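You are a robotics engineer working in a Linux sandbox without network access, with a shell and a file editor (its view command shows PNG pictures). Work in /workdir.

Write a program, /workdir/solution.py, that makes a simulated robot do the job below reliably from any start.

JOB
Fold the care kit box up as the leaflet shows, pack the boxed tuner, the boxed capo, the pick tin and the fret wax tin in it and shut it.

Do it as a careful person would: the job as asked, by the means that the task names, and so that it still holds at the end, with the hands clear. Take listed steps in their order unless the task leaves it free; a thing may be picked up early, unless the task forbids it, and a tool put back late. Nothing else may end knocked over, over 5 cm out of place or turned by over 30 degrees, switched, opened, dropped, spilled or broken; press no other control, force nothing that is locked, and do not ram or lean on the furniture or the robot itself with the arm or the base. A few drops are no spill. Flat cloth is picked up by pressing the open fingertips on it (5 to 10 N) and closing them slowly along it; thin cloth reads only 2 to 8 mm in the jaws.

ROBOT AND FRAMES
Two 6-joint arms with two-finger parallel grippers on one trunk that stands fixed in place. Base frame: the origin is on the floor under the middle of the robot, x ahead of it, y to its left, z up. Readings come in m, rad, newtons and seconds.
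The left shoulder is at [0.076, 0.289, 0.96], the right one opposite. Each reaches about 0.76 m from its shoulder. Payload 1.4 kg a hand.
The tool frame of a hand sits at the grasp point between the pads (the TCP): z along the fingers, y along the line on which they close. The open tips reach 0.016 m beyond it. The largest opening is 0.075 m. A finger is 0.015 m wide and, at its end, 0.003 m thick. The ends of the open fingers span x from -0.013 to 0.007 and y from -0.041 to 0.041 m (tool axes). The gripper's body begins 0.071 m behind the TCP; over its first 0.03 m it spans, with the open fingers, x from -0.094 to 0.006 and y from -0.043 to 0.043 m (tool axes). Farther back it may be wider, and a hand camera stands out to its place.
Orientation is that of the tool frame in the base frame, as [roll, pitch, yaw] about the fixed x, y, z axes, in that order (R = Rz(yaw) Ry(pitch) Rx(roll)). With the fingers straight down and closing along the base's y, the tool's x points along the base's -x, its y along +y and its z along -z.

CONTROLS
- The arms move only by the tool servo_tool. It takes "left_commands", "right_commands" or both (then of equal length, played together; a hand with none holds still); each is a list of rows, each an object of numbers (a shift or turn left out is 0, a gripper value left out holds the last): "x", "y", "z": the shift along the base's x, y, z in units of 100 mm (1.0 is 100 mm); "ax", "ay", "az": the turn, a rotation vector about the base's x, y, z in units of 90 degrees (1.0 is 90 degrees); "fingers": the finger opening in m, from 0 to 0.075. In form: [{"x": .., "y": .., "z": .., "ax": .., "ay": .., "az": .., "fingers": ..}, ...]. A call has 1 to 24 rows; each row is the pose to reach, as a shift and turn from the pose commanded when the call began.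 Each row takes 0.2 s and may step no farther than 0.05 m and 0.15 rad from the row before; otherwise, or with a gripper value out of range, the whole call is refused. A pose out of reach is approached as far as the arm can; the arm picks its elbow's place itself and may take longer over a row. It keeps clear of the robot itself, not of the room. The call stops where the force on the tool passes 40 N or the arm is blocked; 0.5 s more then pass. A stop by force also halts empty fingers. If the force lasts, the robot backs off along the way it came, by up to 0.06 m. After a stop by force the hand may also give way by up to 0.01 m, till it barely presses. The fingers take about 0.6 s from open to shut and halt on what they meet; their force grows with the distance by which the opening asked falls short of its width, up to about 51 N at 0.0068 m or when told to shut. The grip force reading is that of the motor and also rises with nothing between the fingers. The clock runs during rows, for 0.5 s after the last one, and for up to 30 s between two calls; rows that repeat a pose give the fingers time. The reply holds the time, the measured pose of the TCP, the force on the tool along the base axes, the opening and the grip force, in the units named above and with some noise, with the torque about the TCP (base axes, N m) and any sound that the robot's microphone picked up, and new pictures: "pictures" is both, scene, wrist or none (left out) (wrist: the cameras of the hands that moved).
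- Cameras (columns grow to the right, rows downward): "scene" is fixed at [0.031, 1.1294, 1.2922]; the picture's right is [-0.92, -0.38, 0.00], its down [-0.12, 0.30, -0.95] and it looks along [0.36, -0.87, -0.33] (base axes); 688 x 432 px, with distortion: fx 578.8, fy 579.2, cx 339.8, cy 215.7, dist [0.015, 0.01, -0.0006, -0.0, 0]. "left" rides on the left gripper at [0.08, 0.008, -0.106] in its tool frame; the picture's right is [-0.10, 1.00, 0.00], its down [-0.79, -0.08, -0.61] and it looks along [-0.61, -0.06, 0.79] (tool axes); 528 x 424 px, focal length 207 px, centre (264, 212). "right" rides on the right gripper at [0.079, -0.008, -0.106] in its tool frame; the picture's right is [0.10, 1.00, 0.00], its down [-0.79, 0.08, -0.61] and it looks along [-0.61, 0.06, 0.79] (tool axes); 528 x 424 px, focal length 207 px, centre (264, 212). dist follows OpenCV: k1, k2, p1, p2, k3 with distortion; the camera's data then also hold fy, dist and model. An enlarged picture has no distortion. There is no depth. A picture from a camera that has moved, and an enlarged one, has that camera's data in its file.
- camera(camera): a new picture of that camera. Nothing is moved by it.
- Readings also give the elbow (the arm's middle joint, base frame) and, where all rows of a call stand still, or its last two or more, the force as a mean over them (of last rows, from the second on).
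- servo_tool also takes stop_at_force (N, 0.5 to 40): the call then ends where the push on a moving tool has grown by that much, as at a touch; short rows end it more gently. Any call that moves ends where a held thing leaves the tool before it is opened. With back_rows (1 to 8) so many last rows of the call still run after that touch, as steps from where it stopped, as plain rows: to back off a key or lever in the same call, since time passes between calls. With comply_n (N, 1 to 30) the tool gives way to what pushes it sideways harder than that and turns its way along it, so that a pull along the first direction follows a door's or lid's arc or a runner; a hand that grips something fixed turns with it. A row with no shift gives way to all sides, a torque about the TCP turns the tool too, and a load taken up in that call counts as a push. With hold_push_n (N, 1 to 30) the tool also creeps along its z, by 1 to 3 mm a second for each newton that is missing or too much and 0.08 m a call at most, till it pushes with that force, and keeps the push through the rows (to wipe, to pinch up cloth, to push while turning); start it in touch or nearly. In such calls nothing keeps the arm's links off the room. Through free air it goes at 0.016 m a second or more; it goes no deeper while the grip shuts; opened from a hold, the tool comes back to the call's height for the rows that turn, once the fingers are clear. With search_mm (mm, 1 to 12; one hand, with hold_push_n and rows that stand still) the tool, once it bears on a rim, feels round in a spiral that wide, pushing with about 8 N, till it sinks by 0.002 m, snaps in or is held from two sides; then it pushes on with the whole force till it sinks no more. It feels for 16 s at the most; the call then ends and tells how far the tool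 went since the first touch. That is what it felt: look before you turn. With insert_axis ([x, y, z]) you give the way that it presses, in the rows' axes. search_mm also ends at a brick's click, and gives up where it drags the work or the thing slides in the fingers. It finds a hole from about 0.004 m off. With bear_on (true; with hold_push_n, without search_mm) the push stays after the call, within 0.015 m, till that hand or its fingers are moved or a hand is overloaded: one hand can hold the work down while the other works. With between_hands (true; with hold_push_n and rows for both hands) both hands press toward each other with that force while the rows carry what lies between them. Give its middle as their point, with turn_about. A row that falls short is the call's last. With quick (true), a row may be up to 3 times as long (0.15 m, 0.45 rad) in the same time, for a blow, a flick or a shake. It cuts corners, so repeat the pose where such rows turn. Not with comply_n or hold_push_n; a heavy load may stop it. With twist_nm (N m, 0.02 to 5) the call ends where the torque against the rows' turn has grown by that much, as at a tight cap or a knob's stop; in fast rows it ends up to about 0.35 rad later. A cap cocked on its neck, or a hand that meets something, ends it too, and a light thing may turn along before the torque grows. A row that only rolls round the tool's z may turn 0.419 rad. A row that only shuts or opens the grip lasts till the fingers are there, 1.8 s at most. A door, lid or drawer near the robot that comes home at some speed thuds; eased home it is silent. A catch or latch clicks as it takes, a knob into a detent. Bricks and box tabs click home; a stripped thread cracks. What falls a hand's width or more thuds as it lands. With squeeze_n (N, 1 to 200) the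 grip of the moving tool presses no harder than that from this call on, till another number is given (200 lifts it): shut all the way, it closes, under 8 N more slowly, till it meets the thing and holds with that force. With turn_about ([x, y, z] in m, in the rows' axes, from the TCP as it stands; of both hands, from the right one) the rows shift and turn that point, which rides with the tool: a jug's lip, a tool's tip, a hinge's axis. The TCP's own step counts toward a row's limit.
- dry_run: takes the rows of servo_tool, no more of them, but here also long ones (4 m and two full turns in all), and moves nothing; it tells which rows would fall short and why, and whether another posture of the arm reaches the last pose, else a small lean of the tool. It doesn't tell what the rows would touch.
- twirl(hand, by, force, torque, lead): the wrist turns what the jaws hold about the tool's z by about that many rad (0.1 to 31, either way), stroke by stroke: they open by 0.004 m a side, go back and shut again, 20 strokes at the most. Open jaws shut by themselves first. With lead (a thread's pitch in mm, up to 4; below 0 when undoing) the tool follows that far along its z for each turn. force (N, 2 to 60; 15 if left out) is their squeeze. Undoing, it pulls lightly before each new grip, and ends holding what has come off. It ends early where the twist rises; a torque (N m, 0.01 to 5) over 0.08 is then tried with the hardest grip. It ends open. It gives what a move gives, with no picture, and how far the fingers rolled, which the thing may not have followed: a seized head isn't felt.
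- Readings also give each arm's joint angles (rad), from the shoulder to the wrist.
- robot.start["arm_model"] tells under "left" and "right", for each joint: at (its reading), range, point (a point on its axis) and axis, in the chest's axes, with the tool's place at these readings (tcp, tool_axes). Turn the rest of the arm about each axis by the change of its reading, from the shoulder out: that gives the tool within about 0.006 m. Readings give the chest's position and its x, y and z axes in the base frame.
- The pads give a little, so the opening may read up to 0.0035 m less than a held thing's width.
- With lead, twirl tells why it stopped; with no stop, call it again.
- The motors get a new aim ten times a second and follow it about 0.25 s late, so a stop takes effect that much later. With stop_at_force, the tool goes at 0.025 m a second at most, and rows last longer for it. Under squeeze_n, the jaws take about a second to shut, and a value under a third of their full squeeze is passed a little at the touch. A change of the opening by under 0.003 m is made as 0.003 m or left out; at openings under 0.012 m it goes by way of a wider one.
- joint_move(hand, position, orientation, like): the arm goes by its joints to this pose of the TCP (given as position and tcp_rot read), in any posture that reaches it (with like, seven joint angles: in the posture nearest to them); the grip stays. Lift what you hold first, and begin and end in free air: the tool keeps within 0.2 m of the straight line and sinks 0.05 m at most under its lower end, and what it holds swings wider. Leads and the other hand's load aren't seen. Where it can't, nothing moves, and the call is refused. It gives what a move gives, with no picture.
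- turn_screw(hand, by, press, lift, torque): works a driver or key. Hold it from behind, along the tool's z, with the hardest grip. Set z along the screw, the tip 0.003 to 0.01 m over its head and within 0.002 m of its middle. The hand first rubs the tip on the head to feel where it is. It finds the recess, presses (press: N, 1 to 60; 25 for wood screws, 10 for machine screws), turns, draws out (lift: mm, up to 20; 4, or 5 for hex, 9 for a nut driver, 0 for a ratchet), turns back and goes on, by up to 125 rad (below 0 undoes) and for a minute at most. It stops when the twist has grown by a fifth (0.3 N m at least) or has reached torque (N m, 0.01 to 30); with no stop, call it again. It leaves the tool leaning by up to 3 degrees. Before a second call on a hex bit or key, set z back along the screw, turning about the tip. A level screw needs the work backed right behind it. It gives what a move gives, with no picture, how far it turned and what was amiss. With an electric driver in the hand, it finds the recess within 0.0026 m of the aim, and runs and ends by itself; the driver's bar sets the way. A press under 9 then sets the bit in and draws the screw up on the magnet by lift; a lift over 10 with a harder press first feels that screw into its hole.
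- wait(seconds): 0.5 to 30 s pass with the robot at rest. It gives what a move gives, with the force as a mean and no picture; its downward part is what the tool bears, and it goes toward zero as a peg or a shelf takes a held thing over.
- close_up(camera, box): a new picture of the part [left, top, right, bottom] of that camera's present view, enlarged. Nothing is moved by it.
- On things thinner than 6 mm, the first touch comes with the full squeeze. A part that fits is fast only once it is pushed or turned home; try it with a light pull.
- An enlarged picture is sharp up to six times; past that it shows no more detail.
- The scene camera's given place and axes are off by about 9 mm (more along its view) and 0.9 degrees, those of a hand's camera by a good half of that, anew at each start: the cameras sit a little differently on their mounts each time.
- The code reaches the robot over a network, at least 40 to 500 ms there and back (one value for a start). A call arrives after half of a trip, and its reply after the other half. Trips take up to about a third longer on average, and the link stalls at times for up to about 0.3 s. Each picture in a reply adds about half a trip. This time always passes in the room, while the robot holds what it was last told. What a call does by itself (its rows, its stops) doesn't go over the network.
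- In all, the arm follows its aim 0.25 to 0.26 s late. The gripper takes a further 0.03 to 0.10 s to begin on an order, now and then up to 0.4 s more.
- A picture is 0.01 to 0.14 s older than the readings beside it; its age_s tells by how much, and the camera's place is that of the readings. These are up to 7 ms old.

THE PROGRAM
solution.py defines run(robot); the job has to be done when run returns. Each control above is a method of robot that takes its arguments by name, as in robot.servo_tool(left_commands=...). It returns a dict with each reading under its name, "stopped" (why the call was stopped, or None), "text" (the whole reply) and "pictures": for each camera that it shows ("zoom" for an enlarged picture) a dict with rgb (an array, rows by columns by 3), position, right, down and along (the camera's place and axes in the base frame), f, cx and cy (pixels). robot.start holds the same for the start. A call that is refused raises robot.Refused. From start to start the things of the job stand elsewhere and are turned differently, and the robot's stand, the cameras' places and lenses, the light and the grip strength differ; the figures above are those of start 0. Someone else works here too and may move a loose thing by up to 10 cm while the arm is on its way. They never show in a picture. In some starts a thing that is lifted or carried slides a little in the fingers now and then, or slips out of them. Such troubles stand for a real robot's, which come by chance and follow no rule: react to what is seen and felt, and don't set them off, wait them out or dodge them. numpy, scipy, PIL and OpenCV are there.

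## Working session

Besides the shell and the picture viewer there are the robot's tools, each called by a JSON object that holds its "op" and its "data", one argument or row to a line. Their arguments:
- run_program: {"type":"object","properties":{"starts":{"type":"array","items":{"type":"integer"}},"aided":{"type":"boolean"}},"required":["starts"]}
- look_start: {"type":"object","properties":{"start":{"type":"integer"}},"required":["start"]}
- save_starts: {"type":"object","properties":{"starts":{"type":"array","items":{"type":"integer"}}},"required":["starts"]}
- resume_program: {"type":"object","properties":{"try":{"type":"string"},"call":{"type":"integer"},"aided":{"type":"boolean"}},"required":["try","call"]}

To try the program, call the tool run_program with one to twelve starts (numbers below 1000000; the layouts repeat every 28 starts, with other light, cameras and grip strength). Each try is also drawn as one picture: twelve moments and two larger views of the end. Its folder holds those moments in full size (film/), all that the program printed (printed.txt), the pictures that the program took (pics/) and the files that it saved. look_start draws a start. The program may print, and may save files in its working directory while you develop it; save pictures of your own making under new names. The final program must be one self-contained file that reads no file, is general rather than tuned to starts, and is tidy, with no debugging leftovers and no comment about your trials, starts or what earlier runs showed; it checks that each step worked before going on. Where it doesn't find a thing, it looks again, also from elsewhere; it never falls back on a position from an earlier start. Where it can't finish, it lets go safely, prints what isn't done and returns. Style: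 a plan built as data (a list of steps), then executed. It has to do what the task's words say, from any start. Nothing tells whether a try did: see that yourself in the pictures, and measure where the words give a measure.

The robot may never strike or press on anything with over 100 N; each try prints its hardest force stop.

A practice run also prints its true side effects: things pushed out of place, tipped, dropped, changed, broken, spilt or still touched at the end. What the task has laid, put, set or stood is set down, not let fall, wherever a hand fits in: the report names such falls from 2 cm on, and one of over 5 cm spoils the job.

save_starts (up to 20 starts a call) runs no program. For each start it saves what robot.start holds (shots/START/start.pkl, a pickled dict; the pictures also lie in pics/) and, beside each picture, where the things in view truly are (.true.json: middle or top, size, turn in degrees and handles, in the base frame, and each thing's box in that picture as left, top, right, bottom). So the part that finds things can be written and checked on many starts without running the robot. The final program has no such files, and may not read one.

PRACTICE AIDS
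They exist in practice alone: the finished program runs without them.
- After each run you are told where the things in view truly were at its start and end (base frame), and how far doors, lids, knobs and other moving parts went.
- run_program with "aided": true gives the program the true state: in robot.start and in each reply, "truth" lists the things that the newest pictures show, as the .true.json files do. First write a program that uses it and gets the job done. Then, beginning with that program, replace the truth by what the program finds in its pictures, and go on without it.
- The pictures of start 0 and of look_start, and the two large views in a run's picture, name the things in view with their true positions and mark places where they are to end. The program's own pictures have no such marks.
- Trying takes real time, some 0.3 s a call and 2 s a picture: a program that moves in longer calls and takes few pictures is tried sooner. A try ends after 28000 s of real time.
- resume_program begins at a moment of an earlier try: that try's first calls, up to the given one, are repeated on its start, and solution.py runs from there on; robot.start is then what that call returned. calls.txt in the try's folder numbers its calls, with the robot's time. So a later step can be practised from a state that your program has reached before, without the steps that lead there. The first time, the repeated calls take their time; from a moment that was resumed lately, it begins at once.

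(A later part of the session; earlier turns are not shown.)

{"op": "resume_program", "data": {
  "try": "100_start5",
  "call": 328,
  "aided": true
}}

```text
start 5: the program ran to its end; ended at 1185 s after 175 calls; force stops 0; side effects: none; picture: runs/104_start5/film.png
truly, at the start (base frame, m): care kit box middle [0.417, 0.104, 0.754], turned 174.0 degrees; boxed tuner middle [0.397, 0.391, 0.764], turned 69.0 degrees; care kit box inside top [0.416, 0.102, 0.756], turned 174.0 degrees; boxed capo middle [0.312, 0.437, 0.756], turned -149.0 degrees; pick tin middle [0.507, -0.235, 0.761], turned -177.0 degrees; fret wax tin middle [0.251, -0.259, 0.762], turned 22.0 degrees; care kit box right lid wing middle [0.297, -0.084, 0.754], turned to 0.0 degrees (shut 90.0, open 0.0); care kit box lid middle [0.397, -0.091, 0.754], turned to 0.0 degrees (shut 90.0, open 0.0); care kit box inner wall middle [0.432, 0.258, 0.754], turned to 0.0 degrees (shut 90.0, open 0.0); care kit box right front ear middle [0.317, 0.217, 0.754], turned to -0.0 degrees (shut 90.0, open 0.0); care kit box right back ear middle [0.297, 0.015, 0.754], turned to 0.0 degrees (shut 90.0, open 0.0); care kit box wall top middle [0.43, 0.231, 0.754], turned to -0.0 degrees (shut 90.0, open 0.0); care kit box back wall middle [0.407, 0.004, 0.754], turned to -0.0 degrees (shut 90.0, open 0.0); care kit box front wall middle [0.427, 0.204, 0.754], turned to -0.0 degrees (shut 90.0, open 0.0); care kit box lid flap middle [0.388, -0.182, 0.754], turned to 0.0 degrees (shut 90.0, open 0.0); packing board middle [0.385, 0.018, 0.746], turned -89.0 degrees
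truly, at the end (base frame, m): care kit box middle [0.392, 0.05, 0.754], turned -178.0 degrees; boxed tuner middle [0.418, 0.465, 0.751], turned 31.0 degrees; care kit box inside top [0.392, 0.048, 0.756], turned -178.0 degrees; boxed capo middle [0.311, 0.441, 0.755], turned -150.0 degrees; pick tin middle [0.402, -0.421, 0.748], turned 153.0 degrees; fret wax tin middle [0.319, -0.42, 0.749], turned -83.0 degrees; care kit box lid flap middle [0.403, -0.238, 0.755], turned to 0.3 degrees (shut 90.0, open 0.0); care kit box wall top middle [0.388, 0.156, 0.796], turned to 38.7 degrees (shut 90.0, open 0.0); yellow plug middle [0.335, 0.663, 0.747], turned 168.0 degrees; blue plug middle [0.365, 0.663, 0.747], turned 31.0 degrees; care kit box inner wall middle [0.389, 0.133, 0.807], turned to 70.8 degrees (shut 90.0, open 0.0); yellow plug middle [0.295, 0.663, 0.747], turned 119.0 degrees; blue plug middle [0.405, 0.663, 0.747], turned 170.0 degrees; red plug middle [0.265, 0.663, 0.747], turned 171.0 degrees; care kit box right lid wing middle [0.299, -0.153, 0.755], turned to 0.3 degrees (shut 90.0, open 0.0); care kit box front wall middle [0.388, 0.141, 0.773], turned to 51.6 degrees (shut 90.0, open 0.0)
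truly, parts that move: care kit box right lid wing turns from 90 (shut) to 0 (open) degrees: 0 at the start, 0 to 0.3 on the way, 0.3 at the end; care kit box lid turns from 90 (shut) to 0 (open) degrees: 0 at the start, -0.2 to 3.2 on the way, 0 at the end; care kit box inner wall turns from 90 (shut) to 0 (open) degrees: 0 at the start, -0.2 to 129.6 on the way, 70.8 at the end; care kit box right front ear turns from 90 (shut) to 0 (open) degrees: -0 at the start, -1.3 to 138.7 on the way, 82.6 at the end; care kit box right back ear turns from 90 (shut) to 0 (open) degrees: 0 at the start, -0.2 to 144.1 on the way, 83.3 at the end; care kit box wall top turns from 90 (shut) to 0 (open) degrees: -0 at the start, -0.7 to 72.9 on the way, 38.7 at the end; care kit box back wall turns from 90 (shut) to 0 (open) degrees: -0 at the start, -0.6 to 0.3 on the way, 0 at the end; care kit box front wall turns from 90 (shut) to 0 (open) degrees: -0 at the start, -0.4 to 91.3 on the way, 51.6 at the end
FAILED 14 roll the front wall over
steps 14 calls 500 188s ['roll the front wall over x2']
```

{"op": "resume_program", "data": {
  "try": "100_start2",
  "call": 340,
  "aided": true
}}

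```text
start 2: the program ran to its end; ended at 1144 s after 125 calls; force stops 0; side effects: none; picture: runs/105_start2/film.png
truly, at the start (base frame, m): care kit box middle [0.434, -0.042, 0.754], turned -179.0 degrees; boxed tuner middle [0.517, 0.292, 0.764], turned -43.0 degrees; care kit box inside top [0.435, -0.044, 0.756], turned -179.0 degrees; boxed capo middle [0.418, 0.317, 0.758], turned -43.0 degrees; pick tin middle [0.567, -0.355, 0.761], turned 9.0 degrees; fret wax tin middle [0.496, -0.499, 0.755], turned 2.0 degrees; care kit box right back ear middle [0.325, -0.143, 0.754], turned to 0.0 degrees (shut 90.0, open 0.0); care kit box right lid wing middle [0.336, -0.242, 0.754], turned to 0.0 degrees (shut 90.0, open 0.0); care kit box back wall middle [0.435, -0.143, 0.754], turned to -0.0 degrees (shut 90.0, open 0.0); care kit box lid middle [0.436, -0.238, 0.754], turned to 0.0 degrees (shut 90.0, open 0.0); packing board middle [0.435, -0.089, 0.746], turned -89.0 degrees; care kit box right side middle [0.324, -0.043, 0.754], turned to 0.0 degrees (shut 90.0, open 0.0); care kit box right front ear middle [0.323, 0.059, 0.754], turned to -0.0 degrees (shut 90.0, open 0.0); care kit box lid flap middle [0.437, -0.329, 0.754], turned to 0.0 degrees (shut 90.0, open 0.0); care kit box left lid wing middle [0.537, -0.24, 0.754], turned to 0.0 degrees (shut 90.0, open 0.0); care kit box left back ear middle [0.546, -0.141, 0.754], turned to 0.0 degrees (shut 90.0, open 0.0)
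truly, at the end (base frame, m): care kit box middle [0.411, 0.035, 0.754], turned 180.0 degrees; boxed tuner middle [0.318, 0.36, 0.751], turned -1.0 degrees; care kit box inside top [0.411, 0.033, 0.756], turned 180.0 degrees; boxed capo middle [0.418, 0.32, 0.758], turned -43.0 degrees; pick tin middle [0.439, -0.436, 0.761], turned -95.0 degrees; fret wax tin middle [0.496, -0.501, 0.755], turned 2.0 degrees; care kit box lid flap middle [0.409, -0.252, 0.755], turned to 0.2 degrees (shut 90.0, open 0.0); care kit box right lid wing middle [0.31, -0.164, 0.755], turned to 0.3 degrees (shut 90.0, open 0.0); care kit box lid middle [0.41, -0.161, 0.754], turned to 0.0 degrees (shut 90.0, open 0.0); care kit box wall top middle [0.411, 0.109, 0.803], turned to 83.1 degrees (shut 90.0, open 0.0); care kit box front wall middle [0.411, 0.112, 0.779], turned to 89.4 degrees (shut 90.0, open 0.0); care kit box inner wall middle [0.411, 0.105, 0.78], turned to 96.0 degrees (shut 90.0, open 0.0); care kit box left lid wing middle [0.51, -0.165, 0.755], turned to 0.2 degrees (shut 90.0, open 0.0); packing board middle [0.435, -0.088, 0.746], turned -89.0 degrees; care kit box back wall middle [0.41, -0.066, 0.754], turned to -0.0 degrees (shut 90.0, open 0.0); care kit box right back ear middle [0.35, -0.041, 0.779], turned to 83.0 degrees (shut 90.0, open 0.0)
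truly, parts that move: care kit box right back ear turns from 90 (shut) to 0 (open) degrees: 0 at the start, -1 to 144.8 on the way, 83 at the end; care kit box right lid wing turns from 90 (shut) to 0 (open) degrees: 0 at the start, 0 to 0.3 on the way, 0.3 at the end; care kit box back wall turns from 90 (shut) to 0 (open) degrees: -0 at the start, -0.6 to 0.4 on the way, -0 at the end; care kit box lid turns from 90 (shut) to 0 (open) degrees: 0 at the start, -0.3 to 1.6 on the way, 0 at the end; care kit box right side turns from 90 (shut) to 0 (open) degrees: 0 at the start, 0 to 134.7 on the way, 89.2 at the end; care kit box right front ear turns from 90 (shut) to 0 (open) degrees: -0 at the start, -1.3 to 141.8 on the way, 89.6 at the end; care kit box lid flap turns from 90 (shut) to 0 (open) degrees: 0 at the start, 0 to 0.2 on the way, 0.2 at the end; care kit box left lid wing turns from 90 (shut) to 0 (open) degrees: 0 at the start, 0 to 0.2 on the way, 0.2 at the end
steps 15 calls 463 129s []
```

```bash
cd /workdir; ./lk 103; ./lk 104; ./lk 105
```

```text
== 103_start13
380 90/10/132 @36,77,55 F4,-6,2 b378,44 | 382 90/12/132 @35,76,52 F0,-2,7 b378,44 | 387 90/21/131 @36,75,51 F-6,-7,18 b378,44 | 389 90/26/130 @34,76,50 F-6,-10,22 b378,44 | 391 90/38/127 @34,74,48 F-10,-10,26 b378,45 | 393 90/51/123 @33,73,45 F-9,-8,25 b379,45 | <>> 394 heard click, click> | 396 90/82/99 @34,72,42 F-12,-7,30 b379,45 | <405 measure True [-1, 0, 0] W=90/90 I=99/97 [380.0, 47.0, 0.0]>
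== 104_start5
409 90/9/129 @35,77,53 F4,-6,0 b392,44 | 411 90/11/130 @36,77,51 F1,-5,5 b392,44 | 416 90/19/129 @35,75,50 F-4,-5,16 b392,44 | 418 90/23/129 @34,76,48 F-4,-9,19 b392,44 | 420 90/32/127 @34,75,48 F-7,-10,24 b392,45 | 425 90/49/117 @43,71,47 F-3,-10,21 b392,45 | 430 89/73/99 @42,71,42 F-6,-8,23 b392,45 | 432 89/73/99 @43,72,41 F-5,-13,27 b392,46 | 434! 89/73/99 @43,71,42 F-6,-14,32 b393,46 | 439 88/69/91 @56,74,46 F-2,-7,12 b393,47 | 441 89/70/98 @55,75,44 F0,-10,12 b393,47 | 443 89/71/102 @55,73,44 F2,-10,15 b393,47 | 448 90/71/103 @56,70,45 F-2,-8,21 b393,47 | 453 90/69/111 @38,67,28 F5,-7,22 b392,48 | <464 measure True [1, -3, 0] W=49/52 I=74/72 [394.0, 46.0, 2.0]> | <500 measure True [1, -2, 0] W=51/52 I=74/71 [395.0, 50.0, 2.0]>
== 105_start2
356 0/1/26 @20,30,-1 F-5,3,12 b404,29 | <362 measure True [-1, -2, 0] [406.0, 27.0, 1.0]> | 433 90/17/132 @37,78,54 F3,-8,0 b407,34 | 435 90/19/132 @36,77,52 F1,-7,6 b407,34 | 440 90/28/131 @37,75,52 F-5,-5,14 b407,34 | 445 90/41/127 @38,74,50 F-7,-8,18 b408,34 | 447 91/49/124 @38,74,49 F-8,-11,22 b408,35 | 449 90/64/116 @39,73,48 F-9,-10,23 b409,35 | <>> 450 heard click, click> | 454 90/83/97 @40,72,43 F-8,-6,26 b410,36 | <463 measure True [0, 1, 0] W=90/89 I=99/96 [412.0, 36.0, -0.0]>
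```

```bash
cd /workdir && wc -l src/*.py && cat mk && cat lk && cat sm
```

```text
  106 src/a_math.py
  109 src/b_card.py
  239 src/c_see.py
  153 src/d_rig.py
  204 src/e_job.py
  331 src/f_fold.py
  138 src/g_pack.py
   57 src/h_plan.py
 1337 total
#!/bin/bash
# mk "python line" [try step[:extra python]]...: build the development solution.py; with try and step, the program's state before that step is put in
cd /workdir; cat src/*.py dev/dbg.py > solution.py; echo "$1" >> solution.py; shift
if [ -n "$1" ]; then python3 - "$@" >> solution.py <<'P'
import sys,glob,pickle,base64,zlib
out=[]
for t,k in zip(sys.argv[1::2],sys.argv[2::2]):
    k,_,extra=k.partition(':'); f=glob.glob(f'runs/{t}*/mark_{k}.z')[0]; b=open(f,'rb').read()
    sys.stderr.write(f"resume {f.split('/')[1]} call {pickle.loads(zlib.decompress(b))['n']}\n"); out.append((base64.b64encode(b).decode(),extra))
print('RESUME=',repr(out))
P
fi
#!/bin/bash
# lk RUN : the lock strokes, compactly
for d in /workdir/runs/$1*; do echo "== ${d##*/}"; python3 - $d/log.txt $2 <<'P'
import sys,re
out=[]
for l in open(sys.argv[1]):
    m=re.match(r'   f (\d+) l (\w+) W=(\S+) T=(\S+) I=(\S+).*want \[(.*?)\] is \[(.*?)\] \[(.*?)\] \[(.*?)\]',l)
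    if m:
        n=lambda s:','.join(str(int(float(x))) for x in s.split())
        if float(m[6].split()[0])>0 or len(sys.argv)>2: out.append(f"{m[1]}{'' if m[2]=='True' else '!'} {m[3]}/{m[4]}/{m[5]} @{n(m[7])} F{n(m[8])} b{n(m[9])}")
    elif 'heard' in l and '>>' in l or 'measure' in l or 'TROUBLE' in l: out.append('<'+l.strip()[:70]+'>')
print(' | '.join(out))
P
done
#!/bin/bash
# sm RUN : one line per step
python3 - $1 <<'P'
import sys,glob,re
for d in sorted(glob.glob(f'/workdir/runs/{sys.argv[1]}*')):
    print('==',d.split('/')[-1],end=''); 
    for l in open(d+'/log.txt'):
        l=l.rstrip()
        if l.startswith('    #') or ' confirm [' in l or ('spot' in l and 'False' in l): continue
        if re.match(r'\d+ \w',l): print(' |'+l.split()[0]+':',end='')
        elif ' measure ' in l:
            w=l.split(); e=re.search(r'\[(.*?)\]',l).group(1); big=max(abs(int(x)) for x in e.split(','))>4
            print(' '+('' if w[2]=='True' else 'NOFIT ')+(f'[{e}]'.replace(' ','') if big else '')+(','.join(x for x in w if '=' in x) or '.')+('!@'+w[0] if 'WRONG' in l or big else ''),end='')
        elif ' spot ' in l:
            m=re.findall(r'\[(.*?)\]',l); e=max(abs(float(x)) for x in m[2].split()) if len(m)>2 else 0
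            print(' s'+(f'({l.split()[0]} err {e:.0f})' if e>7 else ''),end='')
        else: print(' <'+l.strip()[:110]+'>',end='')
    print()
P
```

```bash
cd /workdir && cat src/f_fold.py
```

```text
Flap=namedtuple('Flap','width inner crease alongs spots top rest')
SIDE_ALONGS=[('left',35),('right',-35)]
WING_ALONGS=[('right',-215),('left',-200)]
FLAPS={'N':Flap(0.048,0.021,0.147,SIDE_ALONGS,[('base',x,y) for x in(45,25,0) for y in(-50,50)],133,78),
       'F':Flap(0.048,0.021,0.147,SIDE_ALONGS,[('base',x,y) for x in(-55,-30,0) for y in(-50,50)],133,78),
       'I':Flap(0.0454,0.015,0.16,[('left',-22),('left',22)],[],0,0),
       'NW':Flap(0.04,0.025,0.13,WING_ALONGS,[('L',30,-140),('L',0,-140),('B',0,-115)],156,93),
       'FW':Flap(0.04,0.025,0.13,WING_ALONGS,[('L',-30,-140),('L',0,-140),('B',0,-115)],156,93),
       'LF':Flap(0.04,0.025,0.155,[('right',-10),('right',15)],[('L',0,-150),('L',0,-135)],106,63)}
DWELL=8
STARTED=17
Work=namedtuple('Work','cost hand goals how')
def ranked(job,works):
    return sorted((work._replace(cost=work.cost+job.penalty(work.hand,work.goals[-1])) for work in works),key=lambda work:work.cost)
def cheapest(job,works):
    """The cheapest of the ways to work that its hand can reach."""
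    for work in ranked(job,works):
        if job.reaches(work.hand,*work.goals):
            job.chosen=[(work.hand,work.goals[-1])]
            return work
    raise OutOfReach('it is out of reach')
def holds(job,h,spots,shapes):
    """Ways for a fingertip to press on one of the spots while the card takes these shapes: cost, goal and the pressing arm."""
    s=SIDE[h]; found=[]
    for rank,(name,x,y) in enumerate(spots):
        R,t=job.frames()[name]; point=t+R@vec(x/1000,y/1000,HALF)
        for yaw,lean_x,lean_y in corners((-90,-45,0,45,90),(-20,0,15),(0,15,30,42)):
            goal=tip_goal(point,job.axes(-s*yaw,lean_x,s*lean_y)); body=job.body(h,goal.but(force=-Z*15))
            if job.slack(body)>0 and job.reaches(h,goal.raised(0.05)):
                room=min(card_gap(body.above(point[2]+0.008),frames) for frames in shapes)
                if room>0.004: found.append((rank*4+np.hypot(lean_x,lean_y)/3-min(room,0.012)*1000+job.penalty(h,goal),goal,body))
    return sorted(found,key=lambda hold:hold[0])
def paired(job,works,spots,shapes):
    """The cheapest of the ways to work, with a hold for the other hand that keeps clear of it."""
    options={}; pairs=[]
    for work in ranked(job,works):
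        h=work.hand
        if pairs and work.cost>min(pair[0] for pair in pairs)+12: break
        if not job.reaches(h,*work.goals): continue
        if h not in options: options[h]=holds(job,OTHER[h],spots,shapes)
        swept=[job.body(h,goal) for goal in work.goals]
        for cost,hold,body in options[h]:
            gap=min(map(body.arm_gap,swept))
            if gap>0.032: pairs.append((work.cost+cost+max(0,0.042-gap)*1000,work,hold))
            if gap>0.042: break
    if not pairs: raise OutOfReach('the two hands cannot reach it together')
    _,work,hold=min(pairs,key=lambda pair:pair[0]); job.chosen=[(work.hand,work.goals[-1]),(OTHER[work.hand],hold)]
    return work,hold
def press(rig,h,goal,wanted):
    """Touches down on a goal and presses till the readings tell the wanted force; gives the push that this takes."""
    push=wanted/2; rig.move(**{h:[goal.raised(-0.005),goal.but(force=-Z*push)]},step=0.008)
    for _ in range(2):
        if rig.force(h)<wanted-2: push+=(wanted-rig.force(h))*0.75; rig.move(**{h:goal.but(force=-Z*push)},step=0.008)
    return push
def bear_down(job,h,hold,wanted=27):
    job.travel(h,hold.raised(0.008)); press(job.rig,h,hold,wanted)
def approach(job,h,goal):
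    """Takes a hand to a goal above the box, and makes sure from there that the box has stayed in its place."""
    job.park(OTHER[h]); job.travel(h,goal); job.rig.settle(h,look=True); job.confirm(h)
def stances(job,name,alongs):
    """Ways to stand with the jaws across a flap: cost, hand, place along the crease, the hand's axes and the outer finger."""
    for rank,(h,along) in enumerate(alongs):
        swing=job.swing(name,along)
        for finger in(1,-1):
            across=unit(swing.out*[1,1,0])*finger; upright=np.array([np.cross(across,-Z),across,-Z]).T
            for lean in(0,12,-12,22,-22,32,-32):
                R=turn(swing.out,lean)@upright
                yield rank*2+abs(lean)+np.linalg.norm(rotvec(R@DOWN))*3,h,along,R,finger
def station(job,name):
    """The box's place for work on its near side ('out', wholly on the board) or on its far side ('home', in reach)."""
    board=job.board; x,y,_=board.local(vec(0.402,0.03,0)); y=np.clip(y,-0.06,0.18); x=np.clip(x,-0.115,0.015)
    if name=='out': x=max(x,-0.018)
    return vec(*(board.t+board.R@vec(x,y,0))[:2],board.yaw)
def push_along(job,moved):
    """Slides the blank under a fingertip of each hand; moved tells where a goal on it is to go."""
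    rig=job.rig; paths={}
    def wedging(h,goal):
        """How much harder the fingertip bears down for each newton with which it pushes along the way."""
        down,along=(torques(h,inverse(h,goal.p,goal.R)[0],way,goal.at)/np.sqrt(STIFF) for way in(Z,unit(moved(goal).p-goal.p)))
        return abs(down@along)/(down@down)
    for h,spots in(('right',[('L',0,-200),('L',0,-170),('L',0,-140)]),('left',[('base',0,y) for y in(25,0,-25)])):
        others=[job.body(OTHER[h],path[2]) for path in paths.values()]
        works=[Work(cost+12*wedging(h,goal),h,[moved(goal),moved(goal).raised(0.06)],goal) for cost,goal,body in holds(job,h,spots,[job.frames()]) if all(body.arm_gap(other)>0.04 for other in others)]
        a=cheapest(job,works).how; b=moved(a); b=b.shifted(X*0.006*np.tanh((b.p-a.p)[0]/0.005)); pull=(b.p-a.p)*min(3.5/np.linalg.norm(b.p-a.p),350)
        paths[h]=[a.raised(0.008),a.raised(-0.005),a.but(force=-Z*9),a.but(force=pull-Z*9),b.but(force=pull-Z*9)]
    approach(job,'left',paths['left'][0].raised(0.07)); job.travel('right',paths['right'][0]); job.travel('left',paths['left'][0])
    rig.move(**{h:path[1:] for h,path in paths.items()},step=0.01,hold=0)
    rig.follow(limit=32,loose=Z,**{h:path[-1] for h,path in paths.items()})
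    rig.move(**{h:[Goal(*rig.pose(h),0).raised(height) for height in(0.004,0.06)] for h in paths},step=0.02)
def drag(job,moved):
    """Takes the box by its locked front wall and draws it along; moved tells where a goal on it is to go."""
    rig=job.rig; grips=[(cost,h,tip_goal(job.at(along,72,32),R,0.036)) for cost,h,along,R,_ in stances(job,'W',[('left',0),('right',0)])]
    works=[Work(cost,h,[grip.raised(0.06),grip,moved(grip),moved(grip).raised(0.06)],None) for cost,h,grip in grips if card_gap(job.body(h,grip).balls,job.frames())>0.003]
    _,h,(above,grip,end,clear),_=cheapest(job,works)
    approach(job,h,above); rig.move(**{h:grip},step=0.02,hold=0); rig.move(**{h:grip.but(opening=0.0)},squeeze=12,hold=5)
    rig.move(**{h:end.raised(0.002).but(opening=0.0)},step=0.015); rig.settle(h); rig.move(**{h:[end]*4+[clear]},step=0.02,squeeze=200)
def keep_station(job,name):
    """Brings the box to a station unless it lies there already, or no hand can get at it."""
    for _ in range(3):
        x,y,yaw=target=station(job,name); twist=turn(Z,yaw-job.place[2])
        if np.all(np.abs(job.place-target)<(0.012,0.022,5.5)): return
        try: (drag if job.angles['W']>78 else push_along)(job,lambda goal:goal.but(p=vec(x,y,job.t[2])+twist@(goal.p-job.t),R=twist@goal.R))
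        except OutOfReach: return
        job.put_box(*target); job.inspect()
def rock(job,name):
    """Lifts a low flap: one finger bears on the card, the other grips the flap's edge, and the hand rocks."""
    rig=job.rig; width,inner=FLAPS[name][:2]; rest=max(0,job.angles[name]); span=inner+width*cos(rest); wide=min(OPEN,span+0.009)
    def stand(along,R,finger,tilt,opening,push=0):
        swing=job.swing(name,along)
        return tip_goal(swing.origin-swing.out*inner+Z*HALF,turn(swing.axis,tilt)@R,opening,-finger,-Z*push)
    def clear(h,goal): return card_gap(job.body(h,goal).above(BOARD_Z+0.03),job.frames())>-0.009
    works=[Work(cost-top*1.5,h,[stand(*how,-2.5,wide).raised(0.06),stand(*how,-2.5,wide),stand(*how,top,span-0.01)],(how,top))
           for cost,h,*how in stances(job,name,FLAPS[name].alongs) for top in vec(27,30,34)+5*(name=='I')]
    _,h,goals,(how,top)=cheapest(job,[work for work in works if all(clear(work.hand,goal) for goal in work.goals)])
    approach(job,h,goals[0]); approach(job,h,stand(*how,-2.5,wide).raised(0.01+width*sin(rest))); both=finger_end(how[1],0.025,-how[2]); path=[]
    job.expect((name,),{name:rest/2+20}); rig.move(**{h:stand(*how,-2.5,wide).raised(0.004)}); rig.settle(h); push=press(rig,h,stand(*how,-2.5,wide).but(at=both),29)
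    rig.move(**{h:stand(*how,-2.5,span,push).but(at=both,opening=span-0.012)},squeeze=22,hold=3)
    for tilt in np.linspace(0,top,6)[1:]:
        rise=(width*sin(rest+3)+inner*sin(tilt))/width; gap=inner*cos(tilt)+width*np.sqrt(max(0,1-rise**2))-0.003
        path.append(stand(*how,tilt,gap,push).but(opening=gap-0.009))
    rig.move(**{h:path},hold=8); free=stand(*how,top,OPEN,push*0.7)
    rig.move(**{h:[free,free,free.raised(0.003),stand(*how,0,OPEN).raised(0.06)]},squeeze=200)
    job.inspect()
def pry(job,name):
    """Starts a flat flap on its crease, so that a finger can get at its edge."""
    if job.angles[name]<STARTED: rock(job,name)
    return job.angles[name]>=STARTED
def fold_over(job,name):
    """Pushes a started flap over its crease while the other hand holds the card down."""
    rig=job.rig; width,_,crease,alongs,spots,top,wanted=FLAPS[name]; rest=job.angles[name]
    if rest>wanted-9: return True
    if rest<STARTED-4: return pry(job,name) and fold_over(job,name)
    def route(along,R,finger):
        swing=job.swing(name,along); R=turn(swing.axis,-7)@R; radius=width-0.012
        def on_edge(a):
            force=swing.way(a)*(0.019*crease*(a-rest/2)/width+0.3)-swing.ray(a)*np.interp(a,(35,60),(7,0))
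            return tip_goal(swing.back(a,width)-Z*min(0.012,width*sin(rest)-0.002),R,0.06,finger,force)
        def on_face(a): return tip_goal(swing.back(a,radius),R,0.06,finger,swing.way(a)*(0.013*crease*a/radius)+swing.ray(a)*np.interp(a,(100,150),(0,3.5)))
        beside=on_edge(rest).eased().shifted(swing.out*0.012)
        return [beside.raised(0.035),beside]+[on_edge(a) for a in np.linspace(rest,85,8)]+[on_face(a) for a in np.linspace(95,top,6)]
    works=[Work(cost,h,[path[0].raised(0.03),path[1],path[9],path[12],path[-1]],how) for cost,h,*how in stances(job,name,alongs) for path in[route(*how)]]
    (_,h,goals,how),hold=paired(job,works,spots,[job.frames(**{name:a}) for a in(rest,90,top)])
    approach(job,h,goals[1].raised(0.045)); path=route(*how); bear_down(job,OTHER[h],hold); rig.move(**{h:path[0]},hold=0); rig.settle(h)
    job.expect((name,),{name:wanted}); rig.move(**{h:path[1:10]},step=0.008,hold=0)
    if all(rig.follow(within=0.005,**{h:goal}) for goal in path[10:]): rig.wait(DWELL)
    rig.move(**{h:[goal.eased() for goal in path[:-8:-1]]+[path[-7].raised(0.04)]})
    job.park(OTHER[h]); job.inspect()
    if job.angles[name]<30: rock(job,name)
    return job.angles[name]>wanted-9
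class Contact:
    """A spot on the card that a fingertip pushes one way with some force, and the card's shape at that moment."""
    def __init__(self,point,way,push,frames): self.point,self.way,self.push,self.frames=point,way,push,frames
    def leading(self,R,opening,finger,up=0.0):
        """The spot of the finger, so far above its end, that goes first; finger 0 stands for the closed pair."""
        u=np.tanh(5*self.way@R); back,thick=0.011+0.77*up,0.003+0.21*up
        return vec((0.005-back)/2+u[0]*(0.005+back)/2,finger*(opening+thick)/2+u[1]*thick*(1-abs(finger)/2),TIP-up)
    def goal(self,R,opening,finger):
        at=self.leading(R,opening,finger)
        return Goal(self.point-R@at,R,opening,self.way*self.push,at)
    def usable(self,job,h,name,R,opening,finger):
        """Whether the fingertip, and nothing else of the arm, would touch the card."""
        if (self.leading(R,opening,finger)-self.leading(R,opening,finger,0.03))@(self.way@R)<-0.0015: return False
        body=job.body(h,self.goal(R,opening,finger)); n=len(FINGER)
        idle=np.delete(body.balls,np.arange(n*(finger<0),n*(1+(finger<=0))),0)
        return job.slack(body)>0 and card_gap(body.balls,self.frames,[name])>0.003 and card_gap(idle,{name:self.frames[name]})>0.005
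def search_axes(h,usable,stages):
    """The cost and the hand's axes at each stage of a stroke, with the least leaning and turning; None if there are none."""
    grid=corners(np.arange(-135,136,22.5),(-30,-20,-10,0,10,20),SIDE[h]*vec(-10,0,10,20,30,40))
    axes=np.array([hand_axes(*g) for g in grid]); lean=np.hypot(grid[:,1],grid[:,2])/2/stages
    turns=np.degrees(np.arccos(np.clip((np.einsum('aij,bij->ab',axes,axes)-1)/2,-1,1)))
    queue=sorted((cost,(i,)) for i,cost in enumerate(lean)); seen=set()
    while queue:
        cost,route=heapq.heappop(queue); k,i=len(route)-1,route[-1]
        if (k,i) in seen: continue
        seen.add((k,i))
        if not usable(k,axes[i]): continue
        if k==stages-1: return cost,axes[list(route)]
        for j in np.flatnonzero(turns[i]<33):
            if (k+1,j) not in seen: heapq.heappush(queue,(cost+lean[j]+turns[i,j]**2/400,route+(j,)))
    return None
def fold_ear(job,name):
    """Sweeps an ear round with a fingertip while the other hand holds the card down."""
    rig=job.rig; side=name[0]; rest=job.angles[name]; sx,sy=np.sign(PANELS[name].outline[0,:2]); radius,top=0.042,135
    if rest>68: return True
    def contact(a,off=0.0):
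        frames=job.frames(**{name:a,side:np.interp(a,(60,130),(88,78))}); swing=Swing(frames,name,sx*104)
        return Contact(swing.back(a,radius)-swing.way(a)*off,swing.way(a),0 if off else 0.001*(a-rest)/radius+0.5,frames)
    def beside(R,opening,finger): return contact(rest,0.012+0.046*cos(job.angles[side])).goal(R,0.06*abs(finger),finger)
    keys=np.linspace(rest,top,6); contacts=[contact(a) for a in keys]; works=[]
    for h,how in itertools.product(SIDE,((0,0),(0.034,1),(0.034,-1))):
        found=search_axes(h,lambda k,R:contacts[k].usable(job,h,name,R,*how) and (k or job.reaches(h,beside(R,*how))),len(keys))
        if found:
            goals=[c.goal(R,*how) for c,R in zip(contacts,found[1])]
            works.append(Work((SIDE[h]!=sy)*10+found[0],h,[goals[0].raised(0.06),*goals],(found[1],*how)))
    spots=[('L',-20,-170),('L',-20,-240)] if sy>0 else [('W',-20,105),('L',-20,-250),('LF',-20,-290)]
    (_,h,_,(axes,*how)),hold=paired(job,works,spots,[job.frames(**{name:a}) for a in(rest,90,top)])
    between=Slerp(keys,Rotation.from_matrix(axes))
    def goal(a,off=0.0): return contact(a,off).goal(between(a).as_matrix(),*how)
    approach(job,h,beside(axes[0],*how).raised(0.05)); bear_down(job,OTHER[h],hold)
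    stroke=[beside(axes[0],*how),goal(rest,0.012)]+[goal(a) for a in np.linspace(rest,top,16)]
    job.expect((side,name),{name:82,side:70}); rig.move(**{h:stroke},step=0.012,hold=0); rig.wait(DWELL)
    back=[goal(a,0.006) for a in np.linspace(top,max(rest,top/2),5)]; rig.move(**{h:back+[back[-1].raised(0.07)]})
    job.park(OTHER[h]); job.inspect()
    return job.angles[name]>68
def set_upright(job,name):
    """Closes the jaws over a side wall, which stands it up straight."""
    rig=job.rig
    if job.angles[name]>76: return True
    def stand(along,R,opening,out=0.0):
        swing=job.swing(name,along)
        return tip_goal(swing.origin+swing.out*out+Z*0.012,turn(swing.axis,3)@R,opening)
    works=[Work(cost,h,[stand(*how,0.05,0.01).raised(0.06),stand(*how,0.05)],how) for cost,h,*how,_ in stances(job,name,[('left',15),('right',-15)])]
    _,h,goals,how=cheapest(job,[work for work in works if card_gap(job.body(work.hand,work.goals[1]).balls,job.frames(),[name])>0.003])
    approach(job,h,goals[0]); job.expect((name,),{name:79})
    rig.move(**{h:stand(*how,0.05,0.01)},step=0.02,hold=0); rig.move(**{h:[stand(*how,0.03)]+[stand(*how,0.004)]*2},squeeze=22,hold=3); rig.wait(DWELL)
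    rig.move(**{h:[stand(*how,0.04)]*3+[stand(*how,0.04).raised(0.08)]},squeeze=200)
    job.inspect()
    return job.angles[name]>69
CURL=[(0,12,12,5,36),(0,18,18,4,28),(2,22,30,4,22),(4,23,44,4,20)]
RISE=[(6,23,58,4,20),(22,23,56,4,19),(40,22,54,3,15),(58,22,52,3,10),(72,22,55,3,6),(74,23,68,4,3),(76,23,84,5,0)]
TUCK=[(82,12,97,5,-6),(87,12,99,5,-10),(90,12,104,5,-12),(91,12,117,5,-14),(91,12,120,5,-20,-25),(91,12,120,5,-25,-48),
      *((91,12,120,5,-28,-68,0.013*k) for k in range(6)),(91,12,122,5,-28,-58,0.065),(91,12,129,5,-28,-60,0.065)]
LAND=[(79,56,-61,3.7,4),(79,54,-62,3.7,7),(79,54,-66,3,12)]
LOCK=[(78,54,-71,2,16),(77,53,-76,1,19),(76,52,-80,0,22),(75,50,-83,0,25),(74,49,-85,0,28),(73,48,-86,0,31),(73,48,-86,0,34)]
def roll_front(job):
    """Rolls the front wall up and over the ears with one finger; the other finger then presses its tabs home."""
    rig=job.rig; h='left'; ahead=job.R[:,1]; now=[job.angles[name] for name in'WTI']; sides={name:job.angles[name] for name in('F','N','FF','NF')}
    if now[0]>78: return True
    def on_inner(wall,top,inner,push,lean,yaw=0,opening=0.0):
        """The leading finger on the inner wall's back at these angles."""
        swing=job.swing('I',-20,W=wall,T=top,I=inner); slope=wall+top+inner
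        inset=0.012+np.interp(now[2],(18,42),(0.001,0.011))*np.interp(wall,(40,74),(now[0]<8,0))
        point=swing.back(inner,0.0454)-swing.ray(inner+max(0,72-slope))*inset; point[2]=max(point[2],BOARD_Z+0.007)
        R=turn(Z,yaw)@job.axes(0,0,lean); at=vec(0.005,-opening/2-0.003*(slope<190),TIP)
        return Goal(point-R@at,R,opening,swing.way(inner+max(0,55-slope))*push,at)
    def on_top(y,z,yaw,out,down):
        """The other finger on the wall's top."""
        R=turn(Z,yaw)@job.axes(0,0,-28); at=vec(-0.003,0.0325,TIP)
        return Goal(job.at(37,y,z)-R@at,R,0.065,ahead*out-Z*down,at)
    def further(wall,top,inner,*more):
        """A goal of the stroke, bent on where the creases have set already, but not down into the ears."""
        wall=max(wall,now[0]); spring=12+(wall-now[0])/2 if now[0]>8 else min(47,top+inner-24)
        return on_inner(wall,top,max(inner,min(now[1]+now[2]+spring,np.interp(wall,(58,72,90),(172,186,215))-wall)-top),*more)
    def is_over(): return rig.heard.count('click')>1 or rig.tip(h,1)[2]<job.t[2]+0.038
    def strokes():
        curl=[on_inner(0,0,0,0,40).shifted(ahead*d) for d in(0.014,-0.008)]+[further(*key) for key in CURL]
        if now[0]>8: curl=[on_inner(*now,0,15).shifted(-job.swing('I',0).way(now[2])*d) for d in(0.02,0)]
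        return curl,[further(*key) for key in RISE if key[0]>now[0]-20],[further(*key) for key in TUCK]
    curl,rise,tuck=strokes()
    hold=paired(job,[Work(0,h,[curl[0].raised(0.05),curl[0],*rise],None)],[('base',x,y) for y in(-20,-35,-50) for x in(0,20,-20)],[job.frames()])[1]
    later=paired(job,[Work(0,h,[*tuck,on_top(*LOCK[-1])],None)],[('L',-20,-170),('L',-20,-240)],[job.frames()])[1]
    approach(job,h,curl[0].raised(0.05)); curl,rise,tuck=strokes(); bear_down(job,'right',hold)
    sprung=[dict(zip('WTI',angles),**sides) for angles in((52,30,80),(46,1,72),(20,30,80),(20,5,45),now)]
    job.expect(('W','I'),*sprung,LOCKED); rig.move(left=curl,step=0.01,hold=0); rising=all(rig.follow(left=goal) for goal in rise)
    rig.move(right=hold.backed(0.09)); bear_down(job,'right',later,20); rig.heard=''
    if rising and all(rig.follow(left=goal,limit=27) for goal in tuck):
        for key in LAND: rig.follow(left=on_top(*key),limit=33,loose=X+Z)
        for extra in(0,4,8):
            for y,z,yaw,out,down in LOCK:
                if is_over() or not rig.follow(left=on_top(y,z,yaw-extra,out,down),limit=33,loose=X+Z): break
        rig.wait(2); rig.move(left=[goal.raised(0.004) for goal in tuck[:-3:-1]],step=0.008,hold=0)
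    rig.move(left=rig.goal[h].raised(0.07),step=0.02)
    if 'click' in rig.heard: job.expect(('W','I'),LOCKED,*sprung)
    job.park('right'); job.inspect()
    return job.angles['W']>78
def start_back(job):
    """Pinches a wing lightly and lifts the lid by it, which breaks the back wall's crease."""
    rig=job.rig; h='right'; top=55; rest=job.angles['B']
    if rest>14: return True
    def pinch(name,finger,lean,back,opening=0.0):
        R,t=job.frames(B=back)[name]; outward=PANELS[name].outward; point=t+R@(outward*0.11+vec(0,-0.232,0))
        across=R[:,2]*finger*outward[0]; fingers=turn(job.R[:,0],-lean-back*0.55)@-Z; fingers=unit(fingers-across*(fingers@across))
        return Goal(point-fingers*0.004,np.array([np.cross(across,fingers),across,fingers]).T,opening)
    works=[Work(abs(how[2]+10)+(how[0]=='FW')*3,h,[pinch(*how,rest,0.03).backed(0.05),pinch(*how,rest,0.03),pinch(*how,top,0.03)],how) for how in itertools.product(('NW','FW'),(1,-1),(-10,-20,0))]
    works=[work for work in works if all(card_gap(job.body(h,goal).balls,job.frames(B=a),[work.how[0]])>0.003 for goal,a in zip(work.goals[1:],(rest,top)))]
    (_,_,goals,how),hold=paired(job,works,[('base',0,-10),('base',0,20)],[job.frames()])
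    approach(job,h,goals[0]); bear_down(job,'left',hold,15); job.expect(('B',),{'B':20})
    rig.move(right=pinch(*how,rest,0.03),step=0.02); rig.move(right=pinch(*how,rest),squeeze=8,hold=6)
    rig.move(right=[pinch(*how,a) for a in np.linspace(rest,top,8)],step=0.02); rig.wait(DWELL)
    rig.move(right=[pinch(*how,a) for a in np.linspace(top,top*0.45,4)],step=0.02); free=pinch(*how,top*0.45,0.03)
    rig.move(right=[free]*4+[free.backed(0.06)],squeeze=200)
    job.park('left'); job.inspect()
    return job.angles['B']>14
def behind_lid(job,back,lid,push,radius=0.143):
    """The goal at which the right hand's closed fingers push the lid's outer face."""
    slope=back+lid; swing=job.swing('L',0,B=back,L=lid); lean=np.interp(slope,(25,60,90,130,159),(42,32,22,22,33))
    point=swing.back(lid,radius)-swing.ray(lid+max(0,100-lean-slope))*0.016; R=job.axes(0,0,-lean); at=vec(-0.003,0.003*(slope<170),TIP)
    return Goal(point-R@at,R,0.0,swing.way(lid)*push,at)
def raise_back(job):
    """Pushes the lid up from behind till the back wall stands, and lets it spring back half way."""
    rig=job.rig; back,lid=job.angles['B'],job.angles['L']
    if back>36: return True
    hold=paired(job,[Work(0,'right',[behind_lid(job,a,lid,0) for a in(back,60,90)],None)],[('base',0,-10),('base',0,20),('base',0,40)],[job.frames(B=a) for a in(back,92)])[1]
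    approach(job,'right',behind_lid(job,back-8,lid,0).backed(0.045).raised(0.05)); bear_down(job,'left',hold,15); job.expect(('B',),{'B':45})
    start=behind_lid(job,back-8,lid,0); path=[behind_lid(job,a,lid+8,1.5) for a in np.linspace(back,90,8)]
    rig.move(right=[start.backed(0.045),start]+path,step=0.02); rig.follow(right=path[-1]); rig.wait(DWELL)
    away=[behind_lid(job,a,lid,0) for a in np.linspace(90,42,5)]; rig.move(right=away+[away[-1].backed(0.06)],step=0.02)
    job.park('right'); job.park('left'); job.inspect()
    return job.angles['B']>36
SHUT={'B':88,'L':93,'LF':87}
def shut(job):
    """Lowers the lid, bends its flap in behind the front wall and presses it home; a finger keeps the box from sliding."""
    rig=job.rig; back,lid,rest=(job.angles[name] for name in('B','L','LF')); ahead=job.R[:,1]
    def is_shut(): return job.angles['B']>77 and job.angles['B']+job.angles['L']>169
    if is_shut(): return True
    def stop(s,height,push=0.0,gap=0.0):
        R=job.axes(0,0,38*s); at=vec(-0.003,-s*0.003,TIP)
        return Goal(job.at(0,s*(78+gap),height)-R@at,R,0.0,-s*ahead*push,at)
    def astride(lid,lean,opening,down,push=0.0):
        R=job.axes(0,0,lean); at=vec(-0.003,-opening/2,TIP)
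        return Goal(job.swing('L',0,B=90).back(lid,0.121)-R@at,R,opening,-Z*down-ahead*push,at)
    def cage(lid,flap):
        span=job.swing('L',0,B=90).back(lid,0.121)-job.swing('LF',0,B=90,L=lid).back(flap,0.024)
        return astride(lid,np.degrees(np.arcsin(unit(span)[2])),np.linalg.norm(span),1.5,max(0,flap-rest)*0.1)
    approach(job,'left',stop(1,60,gap=25)); rig.move(left=[stop(1,22,gap=15),stop(1,22,gap=2)],step=0.02)
    keys=[(a,lid+4,1.5,0.143) for a in np.linspace(back,70,3) if lid<10]+[(80,12,2,0.12),(90,15,2,0.11),(90,30,2,0.1),(90,45,2,0.09),(90,58,2,0.085),(90,66,2,0.085)]
    start=behind_lid(job,back-8,lid,0,0.143 if lid<10 else 0.1); job.travel('right',start.backed(0.045).raised(0.05))
    sprung=[{'B':48,'L':30,'LF':rest},{'B':48,'L':54,'LF':65},{'B':81,'L':61,'LF':0},{'B':back,'L':lid,'LF':rest}]; job.expect(tuple(SHUT),*sprung,SHUT)
    rig.move(right=[start.backed(0.045),start]+[behind_lid(job,*k) for k in keys if k[0]+k[1]>back+lid],step=0.015)
    rig.follow(left=stop(1,22,1,gap=2),right=behind_lid(job,90,69,2,0.085)); job.expect(('L',),{'B':89,'L':68},{})
    beside=astride(69,20,0.065,0).shifted(Z*0.02+ahead*0.055)
    rig.move(left=[stop(1,22,gap=15).backed(0.05),beside],step=0.02,hold=2,look=True); job.measure([rig.view('left')]); job.expect(tuple(SHUT),SHUT,*sprung)
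    rig.move(left=[astride(69,20,0.065,0).shifted(Z*0.02+ahead*0.005),astride(68,20,0.065,1)],step=0.01)
    rig.move(right=[rig.goal['right'].backed(0.04),stop(-1,90,gap=30),stop(-1,38,gap=20),stop(-1,38,gap=3)],step=0.02); rig.follow(right=stop(-1,38,1))
    for key in((67,65),(66,80),(66,95),(66,108),(72,108),(78,104)):
        goal=cage(*key); rig.follow(left=goal,right=stop(-1,38,-goal.force@ahead))
    for key in((81,25),(85,8),(89,-8),(92,-10)): rig.follow(left=astride(*key,0.03,3),right=stop(-1,38,1))
    rig.wait(DWELL); rig.move(right=[stop(-1,38,gap=20),stop(-1,100,gap=30)],step=0.02)
    rig.move(left=[rig.goal['left'].raised(height) for height in(0.008,0.05)],step=0.01)
    job.park('right'); job.inspect()
    return is_shut()
```

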